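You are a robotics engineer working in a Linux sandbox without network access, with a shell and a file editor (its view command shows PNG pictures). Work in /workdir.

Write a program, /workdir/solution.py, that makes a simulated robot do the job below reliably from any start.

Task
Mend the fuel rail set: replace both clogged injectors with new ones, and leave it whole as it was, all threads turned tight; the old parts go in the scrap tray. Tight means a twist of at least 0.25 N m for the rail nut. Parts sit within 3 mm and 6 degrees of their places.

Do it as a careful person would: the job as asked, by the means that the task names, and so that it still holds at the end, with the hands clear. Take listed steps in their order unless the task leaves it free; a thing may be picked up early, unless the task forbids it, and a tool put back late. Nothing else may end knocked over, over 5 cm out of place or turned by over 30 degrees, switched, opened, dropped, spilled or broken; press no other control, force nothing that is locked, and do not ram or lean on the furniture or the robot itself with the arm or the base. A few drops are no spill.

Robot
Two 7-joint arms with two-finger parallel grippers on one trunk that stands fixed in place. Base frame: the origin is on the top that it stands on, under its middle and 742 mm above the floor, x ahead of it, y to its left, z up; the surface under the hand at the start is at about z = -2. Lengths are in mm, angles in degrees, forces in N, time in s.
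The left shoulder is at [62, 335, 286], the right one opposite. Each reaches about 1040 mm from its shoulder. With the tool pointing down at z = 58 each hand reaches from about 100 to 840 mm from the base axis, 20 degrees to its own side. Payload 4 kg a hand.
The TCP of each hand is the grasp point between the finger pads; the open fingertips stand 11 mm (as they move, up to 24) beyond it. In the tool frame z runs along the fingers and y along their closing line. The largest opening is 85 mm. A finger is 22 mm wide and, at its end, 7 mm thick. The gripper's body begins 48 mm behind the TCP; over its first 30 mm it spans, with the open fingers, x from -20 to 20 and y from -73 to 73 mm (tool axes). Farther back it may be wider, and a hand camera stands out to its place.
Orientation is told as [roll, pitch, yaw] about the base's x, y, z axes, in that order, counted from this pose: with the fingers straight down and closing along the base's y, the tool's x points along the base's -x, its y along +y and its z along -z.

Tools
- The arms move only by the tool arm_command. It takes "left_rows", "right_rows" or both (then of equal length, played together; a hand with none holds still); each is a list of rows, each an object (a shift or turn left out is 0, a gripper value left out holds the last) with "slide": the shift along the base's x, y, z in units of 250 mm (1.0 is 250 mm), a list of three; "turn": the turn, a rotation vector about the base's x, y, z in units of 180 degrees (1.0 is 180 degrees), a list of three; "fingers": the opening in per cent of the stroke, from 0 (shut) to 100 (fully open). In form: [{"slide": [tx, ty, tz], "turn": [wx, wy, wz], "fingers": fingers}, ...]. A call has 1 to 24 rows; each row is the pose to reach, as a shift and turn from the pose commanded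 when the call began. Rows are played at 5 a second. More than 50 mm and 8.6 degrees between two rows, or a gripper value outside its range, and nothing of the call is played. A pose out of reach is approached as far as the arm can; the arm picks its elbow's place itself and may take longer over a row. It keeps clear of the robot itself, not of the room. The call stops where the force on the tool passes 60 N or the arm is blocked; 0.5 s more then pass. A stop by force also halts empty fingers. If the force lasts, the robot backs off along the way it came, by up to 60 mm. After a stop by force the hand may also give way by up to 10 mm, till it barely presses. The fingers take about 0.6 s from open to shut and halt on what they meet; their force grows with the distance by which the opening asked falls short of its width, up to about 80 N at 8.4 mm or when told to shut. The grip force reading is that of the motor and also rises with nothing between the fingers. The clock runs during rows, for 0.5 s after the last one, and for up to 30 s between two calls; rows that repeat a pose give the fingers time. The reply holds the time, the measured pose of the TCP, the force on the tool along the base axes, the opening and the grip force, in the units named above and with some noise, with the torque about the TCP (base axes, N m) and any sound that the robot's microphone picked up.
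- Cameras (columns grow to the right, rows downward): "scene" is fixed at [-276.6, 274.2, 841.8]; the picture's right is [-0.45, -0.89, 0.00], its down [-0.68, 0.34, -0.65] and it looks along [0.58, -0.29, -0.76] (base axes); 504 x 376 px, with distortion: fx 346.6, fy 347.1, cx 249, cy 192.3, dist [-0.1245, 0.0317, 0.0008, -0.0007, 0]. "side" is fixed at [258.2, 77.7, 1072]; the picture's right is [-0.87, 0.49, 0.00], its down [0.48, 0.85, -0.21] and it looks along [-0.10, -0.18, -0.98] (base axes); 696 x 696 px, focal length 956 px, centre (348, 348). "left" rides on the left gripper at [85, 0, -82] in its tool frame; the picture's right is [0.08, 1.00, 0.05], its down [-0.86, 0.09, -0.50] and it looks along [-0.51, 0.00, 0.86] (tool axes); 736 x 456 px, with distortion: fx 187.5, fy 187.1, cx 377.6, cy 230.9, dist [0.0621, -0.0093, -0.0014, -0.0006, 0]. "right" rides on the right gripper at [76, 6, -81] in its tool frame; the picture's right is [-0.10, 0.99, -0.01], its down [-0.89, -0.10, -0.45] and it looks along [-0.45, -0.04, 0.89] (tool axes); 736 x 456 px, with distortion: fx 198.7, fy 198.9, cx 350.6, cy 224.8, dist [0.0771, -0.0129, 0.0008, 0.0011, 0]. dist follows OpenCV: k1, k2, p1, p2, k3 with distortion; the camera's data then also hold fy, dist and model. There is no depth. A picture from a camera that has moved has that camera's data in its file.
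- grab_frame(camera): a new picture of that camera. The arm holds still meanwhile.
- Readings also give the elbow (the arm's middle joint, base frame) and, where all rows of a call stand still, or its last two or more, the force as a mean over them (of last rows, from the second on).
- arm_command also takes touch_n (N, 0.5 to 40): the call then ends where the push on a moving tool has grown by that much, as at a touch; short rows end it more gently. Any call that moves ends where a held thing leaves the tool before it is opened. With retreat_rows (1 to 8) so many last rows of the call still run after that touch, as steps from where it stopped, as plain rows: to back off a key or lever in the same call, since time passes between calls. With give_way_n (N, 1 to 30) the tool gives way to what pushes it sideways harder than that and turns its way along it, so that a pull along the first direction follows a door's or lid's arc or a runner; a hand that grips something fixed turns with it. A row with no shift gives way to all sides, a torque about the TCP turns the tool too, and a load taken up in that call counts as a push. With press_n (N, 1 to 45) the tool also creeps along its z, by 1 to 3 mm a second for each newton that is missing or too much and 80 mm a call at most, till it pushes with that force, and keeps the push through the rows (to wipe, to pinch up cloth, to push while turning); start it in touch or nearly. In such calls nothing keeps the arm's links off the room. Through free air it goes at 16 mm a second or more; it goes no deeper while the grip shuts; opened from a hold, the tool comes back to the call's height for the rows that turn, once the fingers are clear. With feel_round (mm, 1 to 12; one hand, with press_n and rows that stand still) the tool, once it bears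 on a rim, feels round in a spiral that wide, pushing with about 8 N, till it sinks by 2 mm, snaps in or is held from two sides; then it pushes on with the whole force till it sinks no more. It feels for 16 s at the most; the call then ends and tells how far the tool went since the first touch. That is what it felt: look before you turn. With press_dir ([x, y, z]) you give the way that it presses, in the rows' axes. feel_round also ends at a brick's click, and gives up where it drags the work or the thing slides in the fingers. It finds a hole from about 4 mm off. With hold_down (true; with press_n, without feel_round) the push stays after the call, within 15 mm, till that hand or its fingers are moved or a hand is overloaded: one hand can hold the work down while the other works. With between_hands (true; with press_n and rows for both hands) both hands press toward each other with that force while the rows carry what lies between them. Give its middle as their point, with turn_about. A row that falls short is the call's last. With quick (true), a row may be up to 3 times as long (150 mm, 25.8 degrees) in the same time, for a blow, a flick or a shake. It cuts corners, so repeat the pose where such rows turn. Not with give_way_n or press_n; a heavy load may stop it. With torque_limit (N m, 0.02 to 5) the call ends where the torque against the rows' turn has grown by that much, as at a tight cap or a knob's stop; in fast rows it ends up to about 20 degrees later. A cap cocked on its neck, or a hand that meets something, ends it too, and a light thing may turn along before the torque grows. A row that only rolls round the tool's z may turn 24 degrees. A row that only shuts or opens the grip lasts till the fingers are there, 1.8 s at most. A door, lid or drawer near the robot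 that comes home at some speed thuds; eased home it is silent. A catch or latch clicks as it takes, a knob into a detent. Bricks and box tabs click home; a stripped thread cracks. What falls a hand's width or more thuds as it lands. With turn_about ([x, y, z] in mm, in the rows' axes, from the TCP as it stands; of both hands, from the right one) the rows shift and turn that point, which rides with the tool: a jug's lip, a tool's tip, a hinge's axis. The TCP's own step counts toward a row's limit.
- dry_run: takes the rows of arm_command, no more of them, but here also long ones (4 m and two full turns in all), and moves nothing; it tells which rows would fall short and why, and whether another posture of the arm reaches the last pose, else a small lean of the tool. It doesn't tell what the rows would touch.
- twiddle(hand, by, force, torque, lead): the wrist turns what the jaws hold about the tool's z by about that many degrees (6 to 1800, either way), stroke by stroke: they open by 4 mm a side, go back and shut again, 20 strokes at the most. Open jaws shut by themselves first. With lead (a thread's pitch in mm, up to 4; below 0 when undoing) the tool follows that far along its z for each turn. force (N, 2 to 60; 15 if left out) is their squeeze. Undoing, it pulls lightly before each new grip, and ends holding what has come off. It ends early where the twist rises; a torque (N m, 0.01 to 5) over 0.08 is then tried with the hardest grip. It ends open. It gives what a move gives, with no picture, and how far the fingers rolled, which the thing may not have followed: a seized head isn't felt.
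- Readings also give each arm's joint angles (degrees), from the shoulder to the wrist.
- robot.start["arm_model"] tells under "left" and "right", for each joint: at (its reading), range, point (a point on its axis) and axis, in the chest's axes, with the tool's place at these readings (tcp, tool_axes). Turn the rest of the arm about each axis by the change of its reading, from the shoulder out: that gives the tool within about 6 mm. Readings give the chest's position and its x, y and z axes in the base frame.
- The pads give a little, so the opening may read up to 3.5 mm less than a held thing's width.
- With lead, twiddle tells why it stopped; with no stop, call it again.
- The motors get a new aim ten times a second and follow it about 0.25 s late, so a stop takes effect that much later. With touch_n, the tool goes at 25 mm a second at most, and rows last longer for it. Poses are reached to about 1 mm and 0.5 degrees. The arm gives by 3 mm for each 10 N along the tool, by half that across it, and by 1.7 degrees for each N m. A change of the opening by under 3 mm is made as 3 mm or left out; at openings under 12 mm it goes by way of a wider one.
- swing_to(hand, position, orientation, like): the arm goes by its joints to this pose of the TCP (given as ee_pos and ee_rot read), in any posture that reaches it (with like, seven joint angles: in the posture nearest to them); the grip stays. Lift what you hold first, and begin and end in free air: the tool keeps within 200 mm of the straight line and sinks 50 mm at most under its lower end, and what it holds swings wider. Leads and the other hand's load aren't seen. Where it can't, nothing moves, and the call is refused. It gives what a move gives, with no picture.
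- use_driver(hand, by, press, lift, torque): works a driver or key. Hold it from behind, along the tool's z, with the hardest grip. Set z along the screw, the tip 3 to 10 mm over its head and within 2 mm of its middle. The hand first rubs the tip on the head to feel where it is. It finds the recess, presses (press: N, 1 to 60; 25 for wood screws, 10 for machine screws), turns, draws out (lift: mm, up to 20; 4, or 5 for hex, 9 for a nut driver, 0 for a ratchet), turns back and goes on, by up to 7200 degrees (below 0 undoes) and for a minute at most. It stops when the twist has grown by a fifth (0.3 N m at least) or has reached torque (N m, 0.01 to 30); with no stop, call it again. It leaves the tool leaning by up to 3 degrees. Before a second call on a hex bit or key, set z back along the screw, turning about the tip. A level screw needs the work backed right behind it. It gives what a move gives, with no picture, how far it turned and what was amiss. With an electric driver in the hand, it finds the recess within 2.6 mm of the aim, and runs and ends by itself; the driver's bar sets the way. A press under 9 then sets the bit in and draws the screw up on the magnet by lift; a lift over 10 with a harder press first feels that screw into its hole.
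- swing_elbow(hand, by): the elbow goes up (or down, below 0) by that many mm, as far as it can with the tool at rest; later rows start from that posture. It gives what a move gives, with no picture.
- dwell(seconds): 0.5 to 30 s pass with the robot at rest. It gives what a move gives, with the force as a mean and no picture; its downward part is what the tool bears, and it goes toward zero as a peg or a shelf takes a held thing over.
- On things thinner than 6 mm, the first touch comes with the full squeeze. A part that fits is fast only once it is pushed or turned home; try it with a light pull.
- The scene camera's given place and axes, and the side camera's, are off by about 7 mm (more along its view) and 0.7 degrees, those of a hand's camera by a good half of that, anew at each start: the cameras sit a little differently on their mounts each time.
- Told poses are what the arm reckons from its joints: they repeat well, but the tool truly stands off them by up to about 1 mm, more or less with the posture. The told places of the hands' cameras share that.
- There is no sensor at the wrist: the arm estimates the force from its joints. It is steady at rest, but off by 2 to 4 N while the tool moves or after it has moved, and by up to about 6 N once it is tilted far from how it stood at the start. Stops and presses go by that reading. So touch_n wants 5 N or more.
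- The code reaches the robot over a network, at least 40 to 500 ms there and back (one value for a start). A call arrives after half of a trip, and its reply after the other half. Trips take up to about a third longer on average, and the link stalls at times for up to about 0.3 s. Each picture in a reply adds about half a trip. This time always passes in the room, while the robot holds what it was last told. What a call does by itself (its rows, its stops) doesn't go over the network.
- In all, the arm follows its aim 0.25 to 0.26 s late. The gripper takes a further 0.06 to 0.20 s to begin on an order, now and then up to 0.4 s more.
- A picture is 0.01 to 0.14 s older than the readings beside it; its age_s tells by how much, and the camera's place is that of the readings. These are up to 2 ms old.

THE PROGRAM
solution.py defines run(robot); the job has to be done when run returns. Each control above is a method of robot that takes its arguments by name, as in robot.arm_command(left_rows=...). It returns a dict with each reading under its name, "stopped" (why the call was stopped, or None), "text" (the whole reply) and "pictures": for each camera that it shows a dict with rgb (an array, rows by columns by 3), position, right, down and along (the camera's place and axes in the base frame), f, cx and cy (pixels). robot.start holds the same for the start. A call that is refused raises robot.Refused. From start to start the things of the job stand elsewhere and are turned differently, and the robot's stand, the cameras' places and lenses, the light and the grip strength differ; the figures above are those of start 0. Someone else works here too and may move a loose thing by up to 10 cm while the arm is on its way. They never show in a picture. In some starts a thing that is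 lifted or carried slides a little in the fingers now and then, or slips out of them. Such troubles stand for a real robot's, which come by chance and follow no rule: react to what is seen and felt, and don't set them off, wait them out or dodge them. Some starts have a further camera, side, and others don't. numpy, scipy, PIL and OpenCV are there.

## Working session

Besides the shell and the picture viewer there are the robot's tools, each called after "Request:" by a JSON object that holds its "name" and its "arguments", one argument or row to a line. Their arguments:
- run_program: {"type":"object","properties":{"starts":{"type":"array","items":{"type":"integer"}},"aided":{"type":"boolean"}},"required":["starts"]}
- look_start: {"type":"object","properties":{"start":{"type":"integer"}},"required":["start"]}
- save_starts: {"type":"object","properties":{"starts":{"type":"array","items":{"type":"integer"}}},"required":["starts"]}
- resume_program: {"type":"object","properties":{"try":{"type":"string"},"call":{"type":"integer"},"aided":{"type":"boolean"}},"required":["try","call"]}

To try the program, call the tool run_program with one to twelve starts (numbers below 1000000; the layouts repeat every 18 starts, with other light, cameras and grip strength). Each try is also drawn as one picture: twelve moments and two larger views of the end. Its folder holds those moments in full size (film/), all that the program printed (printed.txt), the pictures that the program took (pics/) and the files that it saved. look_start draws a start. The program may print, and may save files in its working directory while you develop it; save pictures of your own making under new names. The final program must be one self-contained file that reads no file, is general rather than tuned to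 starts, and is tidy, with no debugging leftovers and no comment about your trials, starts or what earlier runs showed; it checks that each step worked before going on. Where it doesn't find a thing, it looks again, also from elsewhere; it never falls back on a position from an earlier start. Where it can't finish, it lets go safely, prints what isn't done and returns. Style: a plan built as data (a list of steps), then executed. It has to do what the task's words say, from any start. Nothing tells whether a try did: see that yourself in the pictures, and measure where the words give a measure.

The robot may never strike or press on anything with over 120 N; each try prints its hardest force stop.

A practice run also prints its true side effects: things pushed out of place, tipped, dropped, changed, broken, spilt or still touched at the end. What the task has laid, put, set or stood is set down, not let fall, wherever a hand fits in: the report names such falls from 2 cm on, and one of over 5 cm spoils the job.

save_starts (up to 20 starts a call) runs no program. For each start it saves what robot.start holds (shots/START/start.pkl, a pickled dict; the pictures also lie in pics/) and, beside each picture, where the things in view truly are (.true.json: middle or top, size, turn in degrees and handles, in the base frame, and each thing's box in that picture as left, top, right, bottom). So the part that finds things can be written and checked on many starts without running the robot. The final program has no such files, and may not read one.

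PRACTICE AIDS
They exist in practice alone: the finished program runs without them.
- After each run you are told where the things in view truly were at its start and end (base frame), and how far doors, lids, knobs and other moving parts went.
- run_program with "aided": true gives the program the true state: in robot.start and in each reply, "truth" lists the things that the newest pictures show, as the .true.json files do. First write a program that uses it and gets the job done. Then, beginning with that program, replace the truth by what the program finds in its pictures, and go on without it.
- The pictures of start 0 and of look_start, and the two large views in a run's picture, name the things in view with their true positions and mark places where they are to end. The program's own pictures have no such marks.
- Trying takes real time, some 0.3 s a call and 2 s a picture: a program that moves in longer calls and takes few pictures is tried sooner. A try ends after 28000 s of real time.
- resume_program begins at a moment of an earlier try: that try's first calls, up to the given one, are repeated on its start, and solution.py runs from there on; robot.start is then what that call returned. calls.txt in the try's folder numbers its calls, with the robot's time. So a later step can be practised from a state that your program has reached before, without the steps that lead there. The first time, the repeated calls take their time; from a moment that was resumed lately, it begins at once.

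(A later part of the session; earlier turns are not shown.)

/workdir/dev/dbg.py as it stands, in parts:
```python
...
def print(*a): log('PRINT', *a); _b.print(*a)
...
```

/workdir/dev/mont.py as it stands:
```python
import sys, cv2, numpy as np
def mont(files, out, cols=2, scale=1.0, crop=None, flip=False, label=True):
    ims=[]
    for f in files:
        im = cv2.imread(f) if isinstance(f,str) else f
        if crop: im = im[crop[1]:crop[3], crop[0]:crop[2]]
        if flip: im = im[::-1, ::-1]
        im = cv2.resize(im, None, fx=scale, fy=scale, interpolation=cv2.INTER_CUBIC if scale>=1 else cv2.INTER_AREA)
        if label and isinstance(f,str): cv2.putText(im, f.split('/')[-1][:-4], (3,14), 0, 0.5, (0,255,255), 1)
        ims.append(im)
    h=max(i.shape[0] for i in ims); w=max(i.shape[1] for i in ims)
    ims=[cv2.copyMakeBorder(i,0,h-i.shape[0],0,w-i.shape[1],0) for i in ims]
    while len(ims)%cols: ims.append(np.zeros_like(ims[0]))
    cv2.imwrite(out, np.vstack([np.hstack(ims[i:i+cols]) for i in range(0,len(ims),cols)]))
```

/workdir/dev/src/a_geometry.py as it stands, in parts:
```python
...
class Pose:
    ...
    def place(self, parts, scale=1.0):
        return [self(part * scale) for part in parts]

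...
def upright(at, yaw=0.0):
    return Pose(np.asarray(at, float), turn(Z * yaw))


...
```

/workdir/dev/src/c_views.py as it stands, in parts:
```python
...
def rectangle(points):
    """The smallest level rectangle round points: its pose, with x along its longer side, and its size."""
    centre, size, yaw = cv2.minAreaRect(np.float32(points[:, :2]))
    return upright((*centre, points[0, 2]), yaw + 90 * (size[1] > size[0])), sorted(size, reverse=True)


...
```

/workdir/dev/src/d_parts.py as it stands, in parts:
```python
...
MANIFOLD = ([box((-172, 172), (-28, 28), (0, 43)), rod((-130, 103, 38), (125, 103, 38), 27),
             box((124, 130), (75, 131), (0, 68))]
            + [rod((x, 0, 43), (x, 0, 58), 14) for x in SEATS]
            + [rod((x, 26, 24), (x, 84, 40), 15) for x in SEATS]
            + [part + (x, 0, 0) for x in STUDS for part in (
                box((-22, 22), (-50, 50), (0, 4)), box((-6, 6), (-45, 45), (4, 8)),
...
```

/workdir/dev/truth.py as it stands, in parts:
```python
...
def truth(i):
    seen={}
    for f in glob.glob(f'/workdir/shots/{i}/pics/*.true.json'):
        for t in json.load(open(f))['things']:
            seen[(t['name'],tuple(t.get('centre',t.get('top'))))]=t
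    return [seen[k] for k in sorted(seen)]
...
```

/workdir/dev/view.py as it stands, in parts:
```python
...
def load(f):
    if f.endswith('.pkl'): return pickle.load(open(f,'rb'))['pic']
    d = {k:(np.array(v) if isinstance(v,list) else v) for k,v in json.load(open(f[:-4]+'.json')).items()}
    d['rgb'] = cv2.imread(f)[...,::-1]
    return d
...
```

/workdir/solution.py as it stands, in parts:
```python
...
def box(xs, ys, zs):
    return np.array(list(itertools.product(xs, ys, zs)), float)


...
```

```bash
cd /workdir/dev && cat src/e_hands.py src/f_finding.py
```

```text
# ---------------------------------------------------------------- the hands

def true_camera_shift(view):
    """How far a hand camera truly is off its told place, found from where it sees the open fingers.

    The view is given in the tool frame, and so is the shift.
    """
    h, t = OPEN / 2, fingertip(OPEN)
    edges = [(np.multiply(a, (1, side, 1)), np.multiply(b, (1, side, 1)), side) for side in (-1, 1)
             for a, b in (((-11, h, t - 30), (-11, h, t - 4)), ((-6.5, h, t), (7.5, h, t)))]
    points = np.vstack([np.linspace(a, b, 10) for a, b, _ in edges])
    along = np.repeat([unit(b - a) * side for a, b, side in edges], 10, axis=0)
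    normals = unit(view.project(points + along) - view.project(points))[:, ::-1] * (1, -1)
    across = np.arange(-14, 14.1, 0.7)
    shifts = box(across, across, np.arange(-14, 14.1, 2)) @ axes_from(view.camera.at, Y).T
    pixels, light = view.project(points - shifts[:, None]), np.log(view.tint("light") + 20)
    contrast = np.clip(sample(light, pixels + normals) - sample(light, pixels - normals), -0.6, 0.6).mean(1)
    shift = shifts[contrast.argmax()]
    for _ in range(3):
        seen = find_edges(view, "dark", view.project(points - shift), normals, 2)[0]
        shift = least_squares(lambda d: ((view.project(points - d) - seen) * normals).sum(1), shift,
                              loss="soft_l1", f_scale=0.3).x
    return shift


class Hand:
    """One arm with its gripper and camera. `readings` is shared by both hands."""

    def __init__(self, robot, name, readings):
        self.robot, self.name, self.readings = robot, name, readings
        self.side = 1 if name == "left" else -1
        self.aim = self.pose
        self.mount = self.pose.inverse() @ camera_of(robot.start["pictures"][name])
        self.correction = Pose(ORIGIN, np.eye(3))
        self.load = []

    def read(self, what):
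        return np.array(self.readings[f"{self.name}_{what}"], float)

    @property
    def pose(self):
        return Pose(self.read("ee_pos"), Rotation.from_euler("xyz", self.read("ee_rot"), degrees=True).as_matrix() @ DOWN)

    @property
    def gap(self):
        return float(self.read("finger_gap"))

    @property
    def push(self):
        """The force with which the tool pushes down; below 0 it pulls."""
        return self.read("contact_force")[2]

    def heard(self, sound):
        return any(line.startswith("heard") and sound in line for line in self.readings["text"].splitlines())

    def arm_parts(self):
        shoulder, elbow = SHOULDER * (1, self.side, 1), self.read("elbow")
        return [rod(shoulder * (1, 1, -0.05), shoulder + 50 * Z, 58), rod(shoulder, elbow, 65),
                rod(elbow, self.pose.backed(HAND_LENGTH).at, 55)]

    def hand_parts(self):
        return [self.pose(part) for part in gripper_parts(self.gap) + WRIST_PARTS + self.load]

    def points(self, gap=None):
        """Points over the hand and its load, in the tool frame."""
        bare = hand_points(round(self.gap if gap is None else gap))
        return np.vstack([bare, wireframe(self.load, 15)]) if self.load else bare

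    def calibrate(self, picture):
        shift = true_camera_shift(View(picture, self.mount))
        self.correction = Pose(shift @ self.mount.axes, np.eye(3))

    def view(self, picture):
        view = View(picture, camera_of(picture) @ self.correction)
        view.tool = camera_of(picture) @ self.mount.inverse()
        return view.without([view.tool(part) for part in gripper_parts(self.gap)])

    def look(self):
        return self.view(self.robot.grab_frame(camera=self.name)["pictures"][self.name])

    def rows(self, poses):
        """The rows for poses, with turns that run on smoothly past half a revolution."""
        rows, last = [], ORIGIN
        for shift, vector in map(self.aim.way_to, poses):
            last = min(vector, vector - 360 * unit(vector), key=lambda v: norm(v - last))
            rows.append({"slide": (shift / 250).tolist(), "turn": (last / 180).tolist()})
        return rows

    def command(self, rows, **options):
        """Plays rows and tells whether they were stopped."""
        self.readings.update(self.robot.arm_command(**{f"{self.name}_rows": rows}, **options))
        self.aim = self.aim.moved(np.multiply(rows[-1].get("slide", ORIGIN), 250))
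        self.aim = self.aim.turned(np.multiply(rows[-1].get("turn", ORIGIN), 180))
        stopped = bool(self.readings["stopped"])
        if stopped or "press_n" in options or "out of reach" in self.readings["text"]:
            self.aim = self.pose
        return stopped

    def set_gap(self, gap):
        self.command([{"fingers": float(np.clip(gap / 85 * 100, 0, 100))}])

    def is_at(self, pose, slack):
        shift, vector = self.pose.way_to(pose)
        return norm(shift) < slack and norm(vector) < slack * 0.6

    def follow(self, poses, gap=None):
        """Goes through poses in free air and comes to rest at the last."""
        poses = [*poses, poses[-1]]
        for first in range(0, len(poses), 24):
            rows = self.rows(poses[first:first + 24])
            if gap is not None:
                rows[0]["fingers"] = float(np.clip(gap / 85 * 100, 0, 100))
            if self.command(rows):
                raise Trouble(f"the {self.name} arm was stopped on its way")
        if not self.is_at(poses[-1], 2.0):
            self.command([{}, {}])
        if not self.is_at(poses[-1], 6.0):
            raise Trouble(f"the {self.name} arm did not get to its place")

    def line(self, goal, step, start=None):
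        start = start or self.aim
        shift, vector = start.way_to(goal)
        count = int(max(norm(shift) / step, norm(vector) / 8)) + 1
        return [start.moved(shift * k / count).turned(vector * k / count) for k in range(1, count + 1)]

    def move(self, goal, step=30, gap=None):
        self.follow(self.line(goal, step), gap)

    def settle(self, goal, slack=0.3):
        """Goes to a pose and corrects what the readings show to be left over."""
        self.move(goal)
        for _ in range(3):
            if self.is_at(goal, slack):
                break
            self.aim = self.pose
            self.move(goal)

    def shift(self, vector, step=30, **options):
        """Shifts the aim, in touch with things or not, and tells whether that was stopped."""
        return self.command(self.rows(self.line(self.aim.moved(vector), step)), **options)

    def roll(self, angle, rise=0.0, **options):
        """Turns the upright tool about the vertical, and tells whether that was stopped."""
        count = int(abs(angle) / 23) + 1
        axis = -self.aim.axes[:, 2]
        return self.command([{"turn": (axis * angle * k / count / 180).tolist(), "slide": [0, 0, rise * k / count / 250]}
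                             for k in range(1, count + 1)], **options)

    def raised(self, pose, height):
        """The pose lifted toward a height, as far as the joints allow."""
        while pose.at[2] < height:
            higher = pose.moved(Z * min(20, height - pose.at[2] + 0.01))
            joints = joints_for(self.side, higher)
            if not all(low <= joints[k] <= high for k, (low, high) in enumerate(JOINTS_POSSIBLE) if k in (3, 5)):
                break
            pose = higher
        return pose

    def route(self, goal, height):
        """Poses that rise to a height, cross by the joints' shortest way and sink to the goal."""
        ends = [self.raised(pose, height) for pose in (self.aim, goal)]
        first, last = (joints_for(self.side, end) for end in ends)
        first[6] += 360 * round((self.read("joint angles")[6] - first[6]) / 360)
        fine = [tool_for(self.side, joints) for joints in np.linspace(first, last, int(abs(last - first).max() / 1.5) + 2)]
        steps = [max(norm(shift) / 40, norm(vector) / 7) for shift, vector in map(Pose.way_to, fine, fine[1:])]
        shares = np.interp(np.linspace(0, sum(steps), int(sum(steps)) + 2), np.cumsum([0] + steps), np.linspace(0, 1, len(fine)))
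        crossing = [tool_for(self.side, first + (last - first) * share) for share in shares[1:]]
        return self.line(ends[0], 40) + crossing + self.line(goal, 30, ends[1])

    def can_follow(self, poses):
        some = poses[::-(len(poses) // 24 + 1)][::-1]
        try:
            return "every row is in reach" in self.robot.dry_run(**{f"{self.name}_rows": self.rows(some)})["text"]
        except self.robot.Refused:
            return False

    def swing(self, goal):
        angles = Rotation.from_matrix(goal.axes @ DOWN).as_euler("xyz", degrees=True)
        try:
            self.readings.update(self.robot.swing_to(hand=self.name, position=goal.at.tolist(), orientation=angles.tolist(),
                                                     like=joints_for(self.side, goal).tolist()))
        except self.robot.Refused as refusal:
            raise Trouble(f"the {self.name} arm finds no way ({refusal})") from None
        self.aim = self.pose

    def travel(self, goal, obstacles, gap=None):
        """Goes to a pose by the lowest route that keeps clear of the obstacles."""
        points = self.points(max(self.gap, gap or 0))
        for height in (0, 200, 250, 300, 350, 400, 450):
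            route = self.route(goal, height)
            room = np.array([obstacles.clearance(pose(points)) for pose in [self.aim] + route])
            wanted = [min(25, room[0] - 2 + norm((pose.at - self.aim.at)[:2]) / 5, room[-1] - 2 + norm((pose.at - goal.at)[:2]) / 5)
                      for pose in route]
            if all(room[1:] >= wanted) and self.can_follow(route):
                return self.follow(route, gap)
        self.move(self.raised(self.aim, 450), gap=gap)
        self.swing(self.raised(goal, 450))
        self.move(goal)
# ---------------------------------------------------------------- finding things

WORK_AREA = (-80, 680), (-620, 620)


def injector_outlines(pose, scale):
    body, ends = pose.place(INJECTOR_BODY, scale), pose.place(INJECTOR_ENDS, scale)
    return [("green", body, ends + pose.place(INJECTOR_SOCKET, scale)), ("any", ends, body),
            ("line", pose.place(INJECTOR_RINGS, scale), body + ends)]


def about_middle(pose, scale, change):
    """An injector's pose, nudged about the middle of its body."""
    middle = upright(BODY_MIDDLE * scale * Z)
    return pose @ middle.nudged(change) @ middle.inverse()


def injector_overlap(views, pose, scale):
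    return overlap(views, *injector_outlines(pose, scale)[0])


def fit_injector(views, pose, scale):
    """Refines a new injector's pose; also tells how well it then matches, from 0 to 1."""
    x, shares = align(views, lambda x: injector_outlines(about_middle(pose, scale, x), scale), (4, 4, 4, 5, 5, 20))
    pose = about_middle(pose, scale, x)
    return pose, 0.6 * injector_overlap(views, pose, scale) + shares @ (0.2, 0.1, 0.1)


def injector_pose(views, middle, scale):
    """As fit_injector, for one whose green body is about here, whichever way it lies or stands."""
    def best_fits(guesses, count):
        different = []
        for guess in sorted(guesses, key=lambda pose: -injector_overlap(views, pose, scale)):
            if len(different) < count and all(norm(guess.way_to(other)[1]) > 35 for other in different):
                different.append(guess)
        return [fit_injector(views, guess, scale) for guess in different]

    rests = [turn(Y * 90) @ turn(Z * roll) for roll in (10, 170, 270)] + [np.eye(3)]
    fits = best_fits([Pose(middle - axes @ (0, -2, BODY_MIDDLE) * scale, axes)
                      for axes in (turn(Z * yaw) @ rest for yaw in range(0, 360, 15) for rest in rests)], 4)
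    likeliest = max(fits, key=lambda fit: fit[1])[0]
    for end_for_end in (0, 180):
        pose = about_middle(likeliest, scale, (0, 0, 0, 0, end_for_end, 0))
        fits += best_fits([pose @ upright(ORIGIN, roll) for roll in range(0, 360, 15)], 2)
    return max(fits, key=lambda fit: fit[1])


def green_middle(views, near, reach):
    """The middle of the green patch nearest to a point, from the views that show it; None if none does."""
    weights, target, found = 0.02 * np.outer(Z, Z), 0.02 * near[2] * Z, False
    for view in views:
        chart = Chart.around(near, reach + 30, 1.5)
        middles = [patch.mean(0) for patch in chart.patches(chart.votes([view], lambda v: v.mask("green")) > 0.5, 150, 2000)]
        middles = [middle for middle in middles if norm(middle - near) < reach]
        if middles:
            middle = min(middles, key=lambda middle: norm(middle - near))
            across = np.eye(3) - np.outer(*[unit(middle - view.camera.at)] * 2)
            weights, target, found = weights + across, target + across @ middle, True
    return np.linalg.solve(weights, target) if found else None


def green_places(views, table):
    """Places on the table where the views agree that something green lies or stands, the likeliest first."""
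    places = []
    for height in (10, 38):
        chart = Chart(*WORK_AREA, table + height, 2.5)
        votes = chart.votes(views, lambda view: view.mask("green"))
        places += [(len(patch) * level, patch.mean(0)) for level in (0.3, 0.6) for patch in chart.patches(votes > level, 100, 2500)]
    chosen = []
    for _, place in sorted(places, key=lambda place: -place[0]):
        if all(norm((place - other)[:2]) > 28 for other in chosen):
            chosen.append(place)
    return chosen


def nut_outlines(place, scale):
    return [("any", [place + NUT_RIM * scale], []), ("dark", [place + NUT_HOLE * scale], [])]


def rail_outline(pose, scale, covers=()):
    return "blue", pose.place([RAIL_TUBE, *RAIL_EARS, *RAIL_CUPS], scale), [pose(RAIL_VALVE * scale), *covers]


def rough_rail(views, height):
    """The middle and direction of the long blue patch at this height, and its length; None without one."""
    chart = Chart(*WORK_AREA, height, 2.5)
    blue = cv2.dilate(np.uint8(chart.votes(views, lambda view: view.mask("blue")) > 0.55), np.ones((7, 7)))
    for pose, (length, width) in map(rectangle, chart.patches(blue, 4000)):
        if 250 < length < 420 and width < 80:
            return pose, length
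    return None


def find_set(views):
    """The manifold's frame and the scale of the set, from the mounted rail; None if it isn't seen."""
    rough = rough_rail(views, RAIL_HEIGHT + 20)
    if rough is None:
        return None
    pose = rough[0] if rough[0].axes[0, 1] > 0 else rough[0].turned(Z * 180)

    def rail(x):
        return pose.nudged((*x[:3], 0, 0, x[3])) @ upright(-22 * x[4] * Z)

    def shape(x):
        nuts = [rail(x)(np.array([stud, 0, 32]) * x[4]) for stud in STUDS]
        return [rail_outline(rail(x), x[4], [nut + NUT * x[4] for nut in nuts])] + [
            outline for nut in nuts for outline in nut_outlines(nut, x[4])]

    fits = []
    for start in ((0, 0, 0, 0, scale) for scale in (0.92, 0.97, 1.02, 1.07)):
        x, shares = align(views, lambda x: shape(x + start), (8, 5, 8, 2, 0.04))
        fits.append((shares[0] + shares[1:].mean(), x + start))
    x = max(fits, key=lambda fit: fit[0])[1]
    return rail(x) @ upright(-RAIL_HEIGHT * x[4] * Z), x[4]


def find_tray(views, table):
    """The scrap tray's pose and its half sides and height; None if it isn't seen."""
    chart = Chart(*WORK_AREA, table + 15, 2.5)
    for patch in chart.patches(chart.votes(views, lambda view: view.mask("red")) > 0.55, 6000, 40000):
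        pose, size = rectangle(patch)
        if size[0] < 1.5 * size[1]:
            start = np.array([0, 0, 0, size[0] / 2 - 2, size[1] / 2 - 2, 35])

            def tray(x):
                return pose.nudged((x[0], x[1], -15, 0, 0, x[2]))

            def shape(x):
                return [("red", [tray(x)(box((-x[3], x[3]), (-x[4], x[4]), (0, x[5])))], [])]

            x = start + align(views, lambda x: shape(x + start), (8, 8, 5, 8, 8, 3), (8, 6, 4, 3, 3))[0]
            return tray(x), x[3:]
    return None


def find_holder(views, table, scale):
    """The pose of the spares holder, a black plate with two pale sockets; None if it isn't seen."""
    def black(view):
        light = view.tint("light")
        return (light < 0.55 * cv2.medianBlur(np.uint8(light.clip(0, 255)), 91)) & view.clear

    chart = Chart(*WORK_AREA, table + 4, 2.5)
    plates = cv2.morphologyEx(np.uint8(chart.votes(views, black) > 0.4), cv2.MORPH_CLOSE, np.ones((11, 11)))
    fits = []
    for pose, (length, _) in map(rectangle, chart.patches(plates, 1200, 9000)):
        def shape(x):
            holder = pose.nudged((x[0], x[1], -4, 0, 0, x[2]))
            sockets = holder.place(HOLDER[1:], scale)
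            return [("dark", holder.place(HOLDER[:1], scale), sockets), ("light", sockets, [])]

        if 70 < length < 160:
            x, shares = align(views, shape, (8, 8, 8))
            fits.append((shares.min(), pose.nudged((x[0], x[1], -4, 0, 0, x[2]))))
    quality, pose = max(fits, key=lambda fit: fit[0], default=(0, None))
    return pose if quality > 0.3 else None


def find_leaflet(views, frame):
    """The space that the leaflet takes up behind the manifold, from print that two views both show.

    If too little of it is matched, that is all the space in which it may stand.
    """
    sheet = frame @ Pose(180 * Y, turn(X * (90 - LEAFLET_LEAN)))
    grid = sheet(Chart((-450, 450), (0, 340), 0, 1.0).points)
    sift, features, points = cv2.SIFT_create(contrastThreshold=0.02), [], []
    for view in views:
        pixels = view.project(grid)
        clear = cv2.erode(np.uint8(sample(view.clear, pixels) > 0.99), np.ones((9, 9)))
        spots, descriptors = sift.detectAndCompute(np.uint8(sample(view.tint("light"), pixels).clip(0, 255)), clear)
        if len(spots) > 2:
            rays = unit([grid[round(spot.pt[1]), round(spot.pt[0])] - view.camera.at for spot in spots])
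            features.append((view.camera.at, rays, descriptors))
    for (eye, rays, descriptors), (other_eye, other_rays, others) in itertools.combinations(features, 2):
        for best, second in cv2.BFMatcher().knnMatch(descriptors, others, k=2):
            a, b = rays[best.queryIdx], other_rays[best.trainIdx]
            if best.distance < 0.8 * second.distance and angle_between(a, b) > 8:
                along, other_along, miss = np.linalg.solve(np.column_stack([a, -b, unit(np.cross(a, b))]), other_eye - eye)
                if abs(miss) < 6 and min(along, other_along) > 0:
                    points.append(eye + along * a)
    points = np.array([point for point in points if 15 < frame.local(point)[2] < 320]).reshape(-1, 3)
    best = np.zeros((0, 3))
    for yaw, foot in itertools.product(range(-24, 25), range(100, 320, 3)):
        stand = frame @ upright(foot * Y, yaw)
        local = stand.local(points)
        on_sheet = local[abs(local[:, 1] - local[:, 2] * np.tan(np.radians(LEAFLET_LEAN))) < 6]
        if len(on_sheet) > len(best):
            best, pose = on_sheet, stand
    if len(best) < 25:
        return (frame @ upright(125 * Y))(LEAFLET * (400, 1, 1))
    left, right = np.percentile(best[:, 0], (0.5, 99.5))
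    half = max((right - left) / 2 + 35, LEAFLET_WIDTH - (right - left) / 2)
    return (pose @ upright((left + right) / 2 * X))(LEAFLET * (half, 1, 1))
```

```bash
cd /workdir/dev && cat dbg.py e13.py mk.sh && cat lib.py && cat t4.py
```

```text
# ---- dev instrumentation
import builtins as _b, pickle as _p, time as _t, sys as _s
np.set_printoptions(precision=2, suppress=True, linewidth=220)
_log = open('log.txt', 'w'); _S = dict(t=0, n=0, calls=0, truth=None)
def log(*a): _b.print('%6.1f #%d' % (_S['t'], _S['calls']), *a, file=_log, flush=True)
def print(*a): log('PRINT', *a); _b.print(*a)
def _who(k=2):
    f = _s._getframe(k); names = []
    while f and len(names) < 3:
        if not f.f_code.co_name.startswith(('_', '<')) and f.f_code.co_name not in ('command',): names.append(f.f_code.co_name)
        f = f.f_back
    return '<'.join(names)
class _Spy:
    def __init__(s, r): s.r = r; s.start = r.start; s.Refused = r.Refused; _S['truth'] = r.start.get('truth')
    def __getattr__(s, n):
        def _f(**k):
            r = getattr(s.r, n)(**k); _S['calls'] += 1; _S['t'] = r.get('t', _S['t'])
            if n == 'grab_frame': _S['truth'] = r.get('truth'); return r
            if n == 'dry_run':
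                if 'every row' not in r['text']: log('   dry', _who(), r['text'][:200].replace('\n', ' | '))
                return r
            for h in ('left', 'right'):
                if h + '_rows' in k or k.get('hand') == h:
                    extra = [l[:110] for l in r['text'].split('\n') if not l.startswith(('left_', 'right_', 'chest', 't:', 'left joints', 'right joints'))]
                    log('  ', h[0].upper(), _who(), np.array(r[h + '_ee_pos']), np.array(r[h + '_ee_rot']), 'g', r[h + '_finger_gap'], 'F', np.round(r[h + '_contact_force']).astype(int), 'q', np.round(r[h + '_joint angles']).astype(int), *extra)
            return r
        return _f
_view = Hand.view
def _saving_view(self, picture):
    v = _view(self, picture); _S['n'] += 1
    d = dict(picture); d['rgb'] = cv2.imencode('.png', np.asarray(picture['rgb']))[1]
    _p.dump(dict(pic=d, hand=self.name, gap=self.gap, mount=(self.mount.at, self.mount.axes), corr=(self.correction.at, self.correction.axes), who=_who(), tag=_S.get('tag'), truth=_S['truth'],
                 readings={k: x for k, x in self.readings.items() if k.startswith(('left_', 'right_'))}), open('v%03d.pkl' % _S['n'], 'wb'))
    log('   view', _S['n'], self.name, _who())
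    return v
Hand.view = _saving_view

def run(robot):
    robot=_Spy(robot); readings=dict(robot.start)
    H=[Hand(robot,n,readings) for n in ('left','right')]
    for h in H: h.calibrate(robot.start['pictures'][h.name]); _S['tag']='start'; h.view(robot.start['pictures'][h.name])
    T={}
    def see(h,tag):
        _S['tag']=tag; h.look()
        for t in _S['truth']:
            if 'centre' in t and not any(k[0]==t['name'] and norm(np.subtract(k[1],t['centre']))<15 for k in T): T[(t['name'],tuple(t['centre']))]=t
    world=[box((130,900),(-450,450),(-10,150)),box((380,900),(-450,450),(-10,300))]
    def obs(h): o=H[1-H.index(h)]; return Solid(world+MAST_PARTS+o.arm_parts()+o.hand_parts())
    def down(p,cam): return Pose(np.array(p,float),axes_from(-Z,turn(Z*cam)@X))
    def rest(h): h.travel(down((280,480*h.side,380),90*h.side),obs(h))
    for h in H: rest(h); see(h,'rest')
    for h in H:
        h.travel(down((280,130*h.side,380),75*h.side),obs(h)); see(h,'inner')
        h.travel(down((260,130*h.side,380),-165*h.side),obs(h)); see(h,'front')
        rest(h)
    rail=[t for t in T.values() if t['name']=='fuel rail'][0]; s=rail['size'][0]/339
    F=upright([*rail['centre'][:2],rail['centre'][2]-123*s],rail['yaw'])
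    world[:]=[F(p*s) for p in MANIFOLD]+[F(box((-171,171),(-20,13),(0,150))*s),box((-200,900),(-900,900),(-50,F.at[2]))]
    for t in T.values():
        if t['name']=='leaflet':
            w,d,z=t['size']; world.append(upright([*t['centre'][:2],0],t['yaw'])(np.vstack([box((-w/2,w/2),(-d/2,d/2),(-5,)),box((-w/2,w/2),(d/2-50,d/2),(z,))])))
    for t in sorted([t for t in T.values() if t['name']=='rail nut' or t['name']=='port injector' and t['centre'][2]<55],key=lambda t:-t['centre'][1]):
        c=np.array(t['centre']); nut=t['name']=='rail nut'; C=[]
        for h in H:
            O=Solid(world+MAST_PARTS+[x.arm_parts()[0] for x in H]); P=hand_points(85)
            for cam in range(0,360,30):
                for tilt in [ORIGIN]+[25*turn(Z*a)@X for a in range(0,360,90)]:
                    for d in ((45,) if nut else (70,120,170)):
                        p=down(c,cam).turned(tilt).backed(d); k=strain(h.side,p)
                        if k<np.inf and O.clearance(p(P))>12 and (nut or O.clearance(np.linspace(c+12*Z,p(h.mount.at),30))>2): C.append((k+d/100+norm(tilt)/25+norm((c-SHOULDER*(1,h.side,1))[:2])/300,h,cam,p))
        C.sort(key=lambda x:x[0]); used=[]; h=C[0][1]
        o=H[1-H.index(h)]
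        if abs(o.aim.at[1])<470: rest(o)
        for k,hh,cam,p in C:
            if hh is h and all(abs(wrap(cam-u[0]))>=90 for u in used) and len(used)<(3 if nut else 2): used.append((cam,p))
        for cam,p in sorted(used,key=lambda u:joints_for(h.side,u[1])[6]):
            try: h.travel(p,obs(h)); see(h,(t['name'],t['centre']))
            except Trouble as e: log('TROUBLE',e)
    _p.dump(list(T.values()),open('truth.pkl','wb'))
#!/bin/bash
# mk.sh [experiment.py] : builds solution.py with instrumentation
cd /workdir/dev; (for f in src/[a-z]*.py; do cat $f; echo; echo; done; cat dbg.py $@) > ../solution.py; python3 -c "compile(open('/workdir/solution.py').read(),'s','exec')"; date
import glob as _g
for _f in sorted(_g.glob('/workdir/dev/src/[a-y]*.py')): exec(compile(open(_f).read(),_f,'exec'))
np.set_printoptions(precision=2,suppress=True,linewidth=200)
from mont import mont
def vzoom(view, at, size=80, px=400, up=(0,0,1), parts=(), covers=(), hulls=(), pts=(), gain=1.0, img=None):
    at=np.asarray(at,float); eye=view.camera.at; v=at-eye; D=norm(v); v=v/D
    r=unit(np.cross(v,up)); d=np.cross(v,r); g=(np.arange(px)-px/2+.5)/px*size
    uv=view.project(at+g[None,:,None]*r+g[:,None,None]*d).astype(np.float32)
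    src=np.clip(view.rgb[...,::-1]*gain,0,255).astype(np.uint8) if img is None else img
    im=cv2.remap(src,uv[...,0],uv[...,1],cv2.INTER_CUBIC)
    def pp(P):
        c=(np.asarray(P,float)-eye)@np.array([r,d,v]).T; return c[:,:2]/np.maximum(c[:,2:],1)*D/size*px+px/2-.5
    if len(parts):
        w,n=outline(view,parts,covers)
        for p in pp(w@np.vstack(parts)): cv2.circle(im,tuple((p*16).astype(int)),12,(0,0,255),-1,cv2.LINE_AA,4)
    for h in hulls: cv2.polylines(im,[cv2.convexHull((pp(h)*16).astype(np.int32))],True,(0,255,255),1,cv2.LINE_AA,4)
    if len(pts):
        for p in pp(pts): cv2.circle(im,tuple((p*16).astype(int)),24,(255,0,255),-1,cv2.LINE_AA,4)
    return im
def fixed(p): return View(p,camera_of(p))
import pickle
def loadview(f, corr=None):
    d=pickle.load(open(f,'rb')); p=dict(d['pic']); p['rgb']=cv2.imdecode(p['rgb'],1)
    v=View(p,camera_of(p)@(corr or Pose(*d['corr']))); v.mount=Pose(*d['mount']); v.tool=camera_of(p)@v.mount.inverse(); v=v.without([v.tool(x) for x in gripper_parts(d['gap'])])
    v.d=d; v.pic=p; v.tag=d['tag']; v.hand=d['hand']; v.gap=d['gap']; v.file=f
    return v
def views(run): return [loadview(f) for f in sorted(_g.glob(f'/workdir/runs/{run}/v*.pkl'))]
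def rtruth(run): return pickle.load(open(f'/workdir/runs/{run}/truth.pkl','rb'))
def vortho(v,z=0,x=(-150,750),y=(-800,800),mm=3,img=None):
    P=np.stack(np.broadcast_arrays(np.arange(x[1],x[0],-mm)[:,None],np.arange(y[1],y[0],-mm)[None],z),-1).astype(float); uv=v.project(P).astype(np.float32)
    src=np.clip(v.rgb[...,::-1]*v.clear[...,None],0,255).astype(np.uint8) if img is None else img
    return cv2.remap(src,uv[...,0],uv[...,1],cv2.INTER_LINEAR)
def bgr(v): return np.clip(v.rgb[...,::-1],0,255).astype(np.uint8)
SURV=['015_start2']+['016_start%d'%i for i in (0,3,7,9,13,16)]

def armparts(v):
    out=[]
    for n in ('left','right'):
        h=Hand.__new__(Hand); h.name=n; h.side=1 if n=='left' else -1; h.readings=v.d['readings']; h.load=[]
        out+=h.arm_parts()+(h.hand_parts() if n!=v.hand else [])
    return out
def survey(r,tags=('start','rest','inner','front')): return [v.without(armparts(v)+MAST_PARTS) for v in views(r) if v.tag in tags]
def tfix(r):
    T=rtruth(r); N=sorted([np.array(t['centre']) for t in T if t['name']=='rail nut'],key=lambda p:-p[1]); s=norm((N[1]-N[0])[:2])/316
    rail=[t for t in T if t['name']=='fuel rail'][0]
    return upright([*((N[0]+N[1])/2)[:2],rail['centre'][2]-123*s],heading(N[1]-N[0])),s
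def seatedparts(F,s): return [p for x in SEATS for p in (F@upright(np.array([x,0,SEAT_HEIGHT])*s)).place(INJECTOR_BODY,s)]
def flat(v,P,a,b,ra,rb,s,k=8,step=5,gain=1.3):
    A=np.arange(ra[0]*k,ra[1]*k)/k; B=np.arange(rb[1]*k,rb[0]*k,-1)/k
    uv=v.project(P(s*(A[None,:,None]*np.array(a)+B[:,None,None]*np.array(b)))).astype(np.float32)
    im=cv2.remap(np.clip(v.rgb[...,::-1]*gain,0,255).astype(np.uint8),uv[...,0],uv[...,1],cv2.INTER_CUBIC); g=im.copy()
    for i,x in enumerate(A):
        if x%step==0: cv2.line(g,(i,0),(i,len(B)),(0,255,255),1)
    for i,x in enumerate(B):
        if x%step==0: cv2.line(g,(0,i),(len(A),i),(0,255,255),1)
    im=cv2.addWeighted(im,.85,g,.15,0)
    for i,x in enumerate(A):
        if x%(2*step)==0: cv2.putText(im,str(int(x)),(i+1,10),0,.35,(0,0,255))
    for i,x in enumerate(B):
        if x%(2*step)==0: cv2.putText(im,str(int(x)),(1,i-1),0,.35,(0,0,255))
    return im
from lib import *
import time
ims=[]
for r in SURV:
    V=survey(r); F0,s0=tfix(r); T=rtruth(r); t=time.time()
    F,s=find_set(V); z=F.at[2]; print(r,'set',np.r_[F0.way_to(F)][[0,1,2,5]],'%.4f'%(s-s0),'%.1fs'%(time.time()-t),end=' '); t=time.time()
    L=find_leaflet(V,F); lf=min([t for t in T if t['name']=='leaflet'],key=lambda t:t['centre'][0]); LP=upright([*lf['centre'][:2],z],lf['yaw'])
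    print('leaf',(LP.local(L[[0,2]])[:,:2]-np.array([[-1,-1],[1,-1]])*lf['size'][:2]/2).ravel().round(),'%.1fs'%(time.time()-t),end=' '); t=time.time()
    W=[v.without([L]+seatedparts(F,s)+(F@upright(100*s*Z)).place(RAIL,s)) for v in V]
    tp,th=find_tray(W,z); tt=[t for t in T if t['name']=='scrap tray'][0]; print('tray',(tp.at-tt['centre'])[:2].round(),(th*[2,2,1]-tt['size']).round(),round((heading(tp.axes[:,0])-tt['yaw']+45)%90-45))
    I=[np.array(t['centre']) for t in T if t['name']=='port injector' and t['centre'][2]<55]
    print('    green',[(p.round().tolist(),round(min(norm((p-i)[:2]) for i in I))) for p in green_places(W,z)],end=' ')
    H=find_holder([v.without(F.place(MANIFOLD,s)) for v in W],z,s); print(H and (F.local(H.at)/s,heading(F.axes.T@H.axes[:,0]).round()),'%.1fs'%(time.time()-t))
    if H:
        A=sorted([v for v in views(r) if v.shows(H(HOLDER[0])).all()],key=lambda v:v.pixel_size(H.at))
        ims+=[vzoom(v,H.at,140,380,hulls=H.place(HOLDER,s)) for v in A[:1]]
mont(ims,'../v/a.jpg',4)
```

```bash
cd /workdir && ls runs shots | head -80; cat dev/truth.py; cat dev/mont.py; python3 -c "
import json
d=json.load(open('shots/0/pics/000_side.true.json')) if __import__('os').path.exists('shots/0/pics/000_side.true.json') else None
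print(json.dumps(d)[:3000])
"; ls shots/0 shots/0/pics
```

```text
runs:
002_start0
003_start0
004_start0
006_start0
007_start0
008_start0
009_start0
010_start0
011_start0
012_start0
013_start0
014_start0
015_start1
015_start2
016_start0
016_start13
016_start16
016_start3
016_start7
016_start9

shots:
0
1
10
1010
11
12
13
14
15
16
17
18
2
3
31
4
5
500005
6
7
8
9
import json,pickle,glob
def truth(i):
    seen={}
    for f in glob.glob(f'/workdir/shots/{i}/pics/*.true.json'):
        for t in json.load(open(f))['things']:
            seen[(t['name'],tuple(t.get('centre',t.get('top'))))]=t
    return [seen[k] for k in sorted(seen)]
def start(i): return pickle.load(open(f'/workdir/shots/{i}/start.pkl','rb'))
import sys, cv2, numpy as np
def mont(files, out, cols=2, scale=1.0, crop=None, flip=False, label=True):
    ims=[]
    for f in files:
        im = cv2.imread(f) if isinstance(f,str) else f
        if crop: im = im[crop[1]:crop[3], crop[0]:crop[2]]
        if flip: im = im[::-1, ::-1]
        im = cv2.resize(im, None, fx=scale, fy=scale, interpolation=cv2.INTER_CUBIC if scale>=1 else cv2.INTER_AREA)
        if label and isinstance(f,str): cv2.putText(im, f.split('/')[-1][:-4], (3,14), 0, 0.5, (0,255,255), 1)
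        ims.append(im)
    h=max(i.shape[0] for i in ims); w=max(i.shape[1] for i in ims)
    ims=[cv2.copyMakeBorder(i,0,h-i.shape[0],0,w-i.shape[1],0) for i in ims]
    while len(ims)%cols: ims.append(np.zeros_like(ims[0]))
    cv2.imwrite(out, np.vstack([np.hstack(ims[i:i+cols]) for i in range(0,len(ims),cols)]))
{"time_s": 0.0, "things": [{"name": "fuel rail", "centre": [235.0, -24.0, 115.0], "size": [323.0, 21.0, 44.0], "yaw": -80.0, "tilt": 0, "foot_top_z": [93.0, 137.0], "box": [220, 329, 413, 565]}, {"name": "port injector", "centre": [214.0, 76.0, 72.0], "size": [19.0, 29.0, 61.0], "yaw": -80.0, "tilt": 0, "foot_top_z": [41.0, 102.0], "box": [386, 512, 398, 525]}, {"name": "port injector", "centre": [225.0, 9.0, 72.0], "size": [19.0, 29.0, 61.0], "yaw": -80.0, "tilt": 0, "foot_top_z": [41.0, 102.0], "box": [331, 460, 356, 484]}, {"name": "port injector", "centre": [279.0, 148.0, 8.0], "size": [19.0, 29.0, 61.0], "yaw": 57.0, "tilt": 94, "foot_top_z": [-6.0, 22.0], "box": [332, 598, 388, 632]}, {"name": "port injector", "centre": [33.0, 201.0, 8.0], "size": [19.0, 29.0, 61.0], "yaw": 75.0, "tilt": 90, "foot_top_z": [-4.0, 20.0], "box": [554, 531, 611, 563]}, {"name": "rail nut", "centre": [210.0, 124.0, 133.0], "size": [24.0, 24.0, 14.0], "yaw": -71.0, "tilt": 0, "foot_top_z": [126.0, 140.0], "box": [401, 554, 427, 580]}, {"name": "rail nut", "centre": [261.0, -173.0, 132.0], "size": [24.0, 24.0, 14.0], "yaw": -149.0, "tilt": 0, "foot_top_z": [125.0, 139.0], "box": [211, 315, 236, 340]}, {"name": "clogged injector", "centre": [236.0, -59.0, 72.0], "size": [19.0, 29.0, 61.0], "yaw": -80.0, "tilt": 0, "foot_top_z": [41.0, 102.0], "box": [290, 408, 315, 431]}, {"name": "clogged injector", "centre": [248.0, -127.0, 72.0], "size": [19.0, 29.0, 61.0], "yaw": -80.0, "tilt":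 0, "foot_top_z": [41.0, 102.0], "box": [251, 358, 275, 383]}, {"name": "scrap tray inside", "top": [292.0, -315.0, 2.0], "size": [124.0, 124.0], "yaw": 113.0}, {"name": "leaflet", "centre": [484.0, 116.0, 128.0], "size": [412.0, 189.0, 260.0], "yaw": -84.0, "tilt": 0, "foot_top_z": [-2.0, 258.0], "box": [0, 475, 276, 696]}, {"name": "scrap tray", "centre": [292.0, -315.0, 16.0], "size": [136.0, 136.0, 36.0], "yaw": -67.0, "tilt": 0, "foot_top_z": [-2.0, 34.0], "box": [68, 176, 239, 342]}]}
shots/0:
pics
start.pkl

shots/0/pics:
000_left.json
000_left.png
000_left.true.json
000_right.json
000_right.png
000_right.true.json
000_scene.json
000_scene.png
000_scene.true.json
000_side.json
000_side.png
000_side.true.json
```

View /workdir/start0/pics/000_side.png

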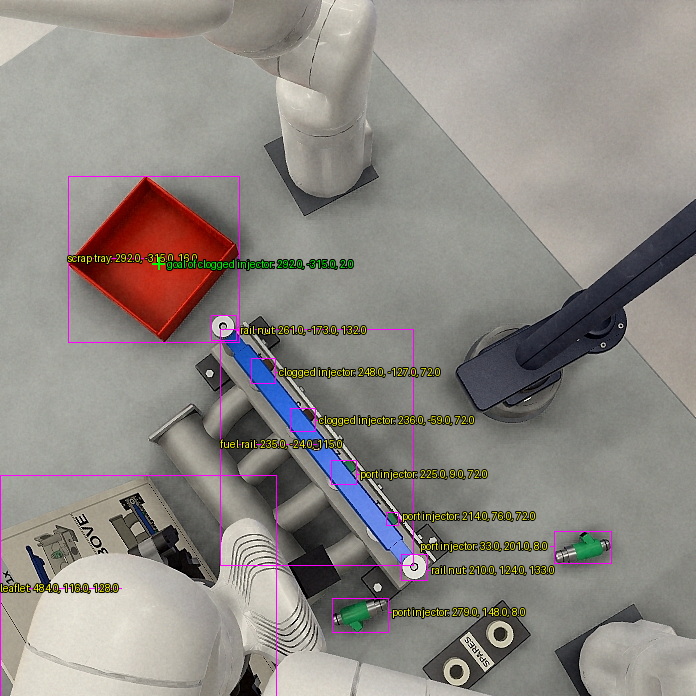

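```bash
cd /workdir/dev && cat > lay.py <<'EOF'
from lib import *
from truth import truth
ims=[]
for i in range(18):
    T=truth(i); im=np.full((330,520,3),255,np.uint8)
    def px(P): P=np.atleast_2d(P); return np.stack([260-P[:,1]/2.2,290-P[:,0]/2.2],1).astype(np.int32)
    for sd in (1,-1):
        cv2.circle(im,tuple(px(np.array([60,330*sd]))[0]),int(50/2.2),(150,150,150),-1); cv2.circle(im,tuple(px(np.array([60,330*sd]))[0]),int(215/2.2),(200,200,200),1)
    cv2.circle(im,tuple(px(np.array([0,0]))[0]),int(60/2.2),(80,80,80),-1)
    for t in T:
        if 'centre' not in t: continue
        c=np.array(t['centre']); s=np.array(t['size'])/2
        col={'fuel rail':(255,0,0),'port injector':(0,160,0),'clogged injector':(0,60,120),'scrap tray':(0,0,255),'leaflet':(100,100,100),'rail nut':(0,0,0)}.get(t['name'],(255,0,255))
        if t['name']=='port injector' and c[2]<55: cv2.circle(im,tuple(px(c)[0]),8,col,-1); continue
        P=upright(c,t['yaw'])(box((-s[0],s[0]),(-s[1],s[1]),(0,)))
        cv2.polylines(im,[cv2.convexHull(px(P))],True,col,1)
        if t['name']=='fuel rail':
            sc=t['size'][0]/339
            for p in upright(c*(1,1,0),t['yaw']).place(MANIFOLD,sc): cv2.polylines(im,[cv2.convexHull(px(p))],True,(170,170,170),1)
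    cv2.putText(im,str(i),(5,20),0,.7,(0,0,0),2); cv2.rectangle(im,(0,0),(519,329),(0,0,0)); ims.append(im)
mont(ims,'../v/a.jpg',4,0.8)
EOF
python3 lay.py
```

```text
(no output)
```

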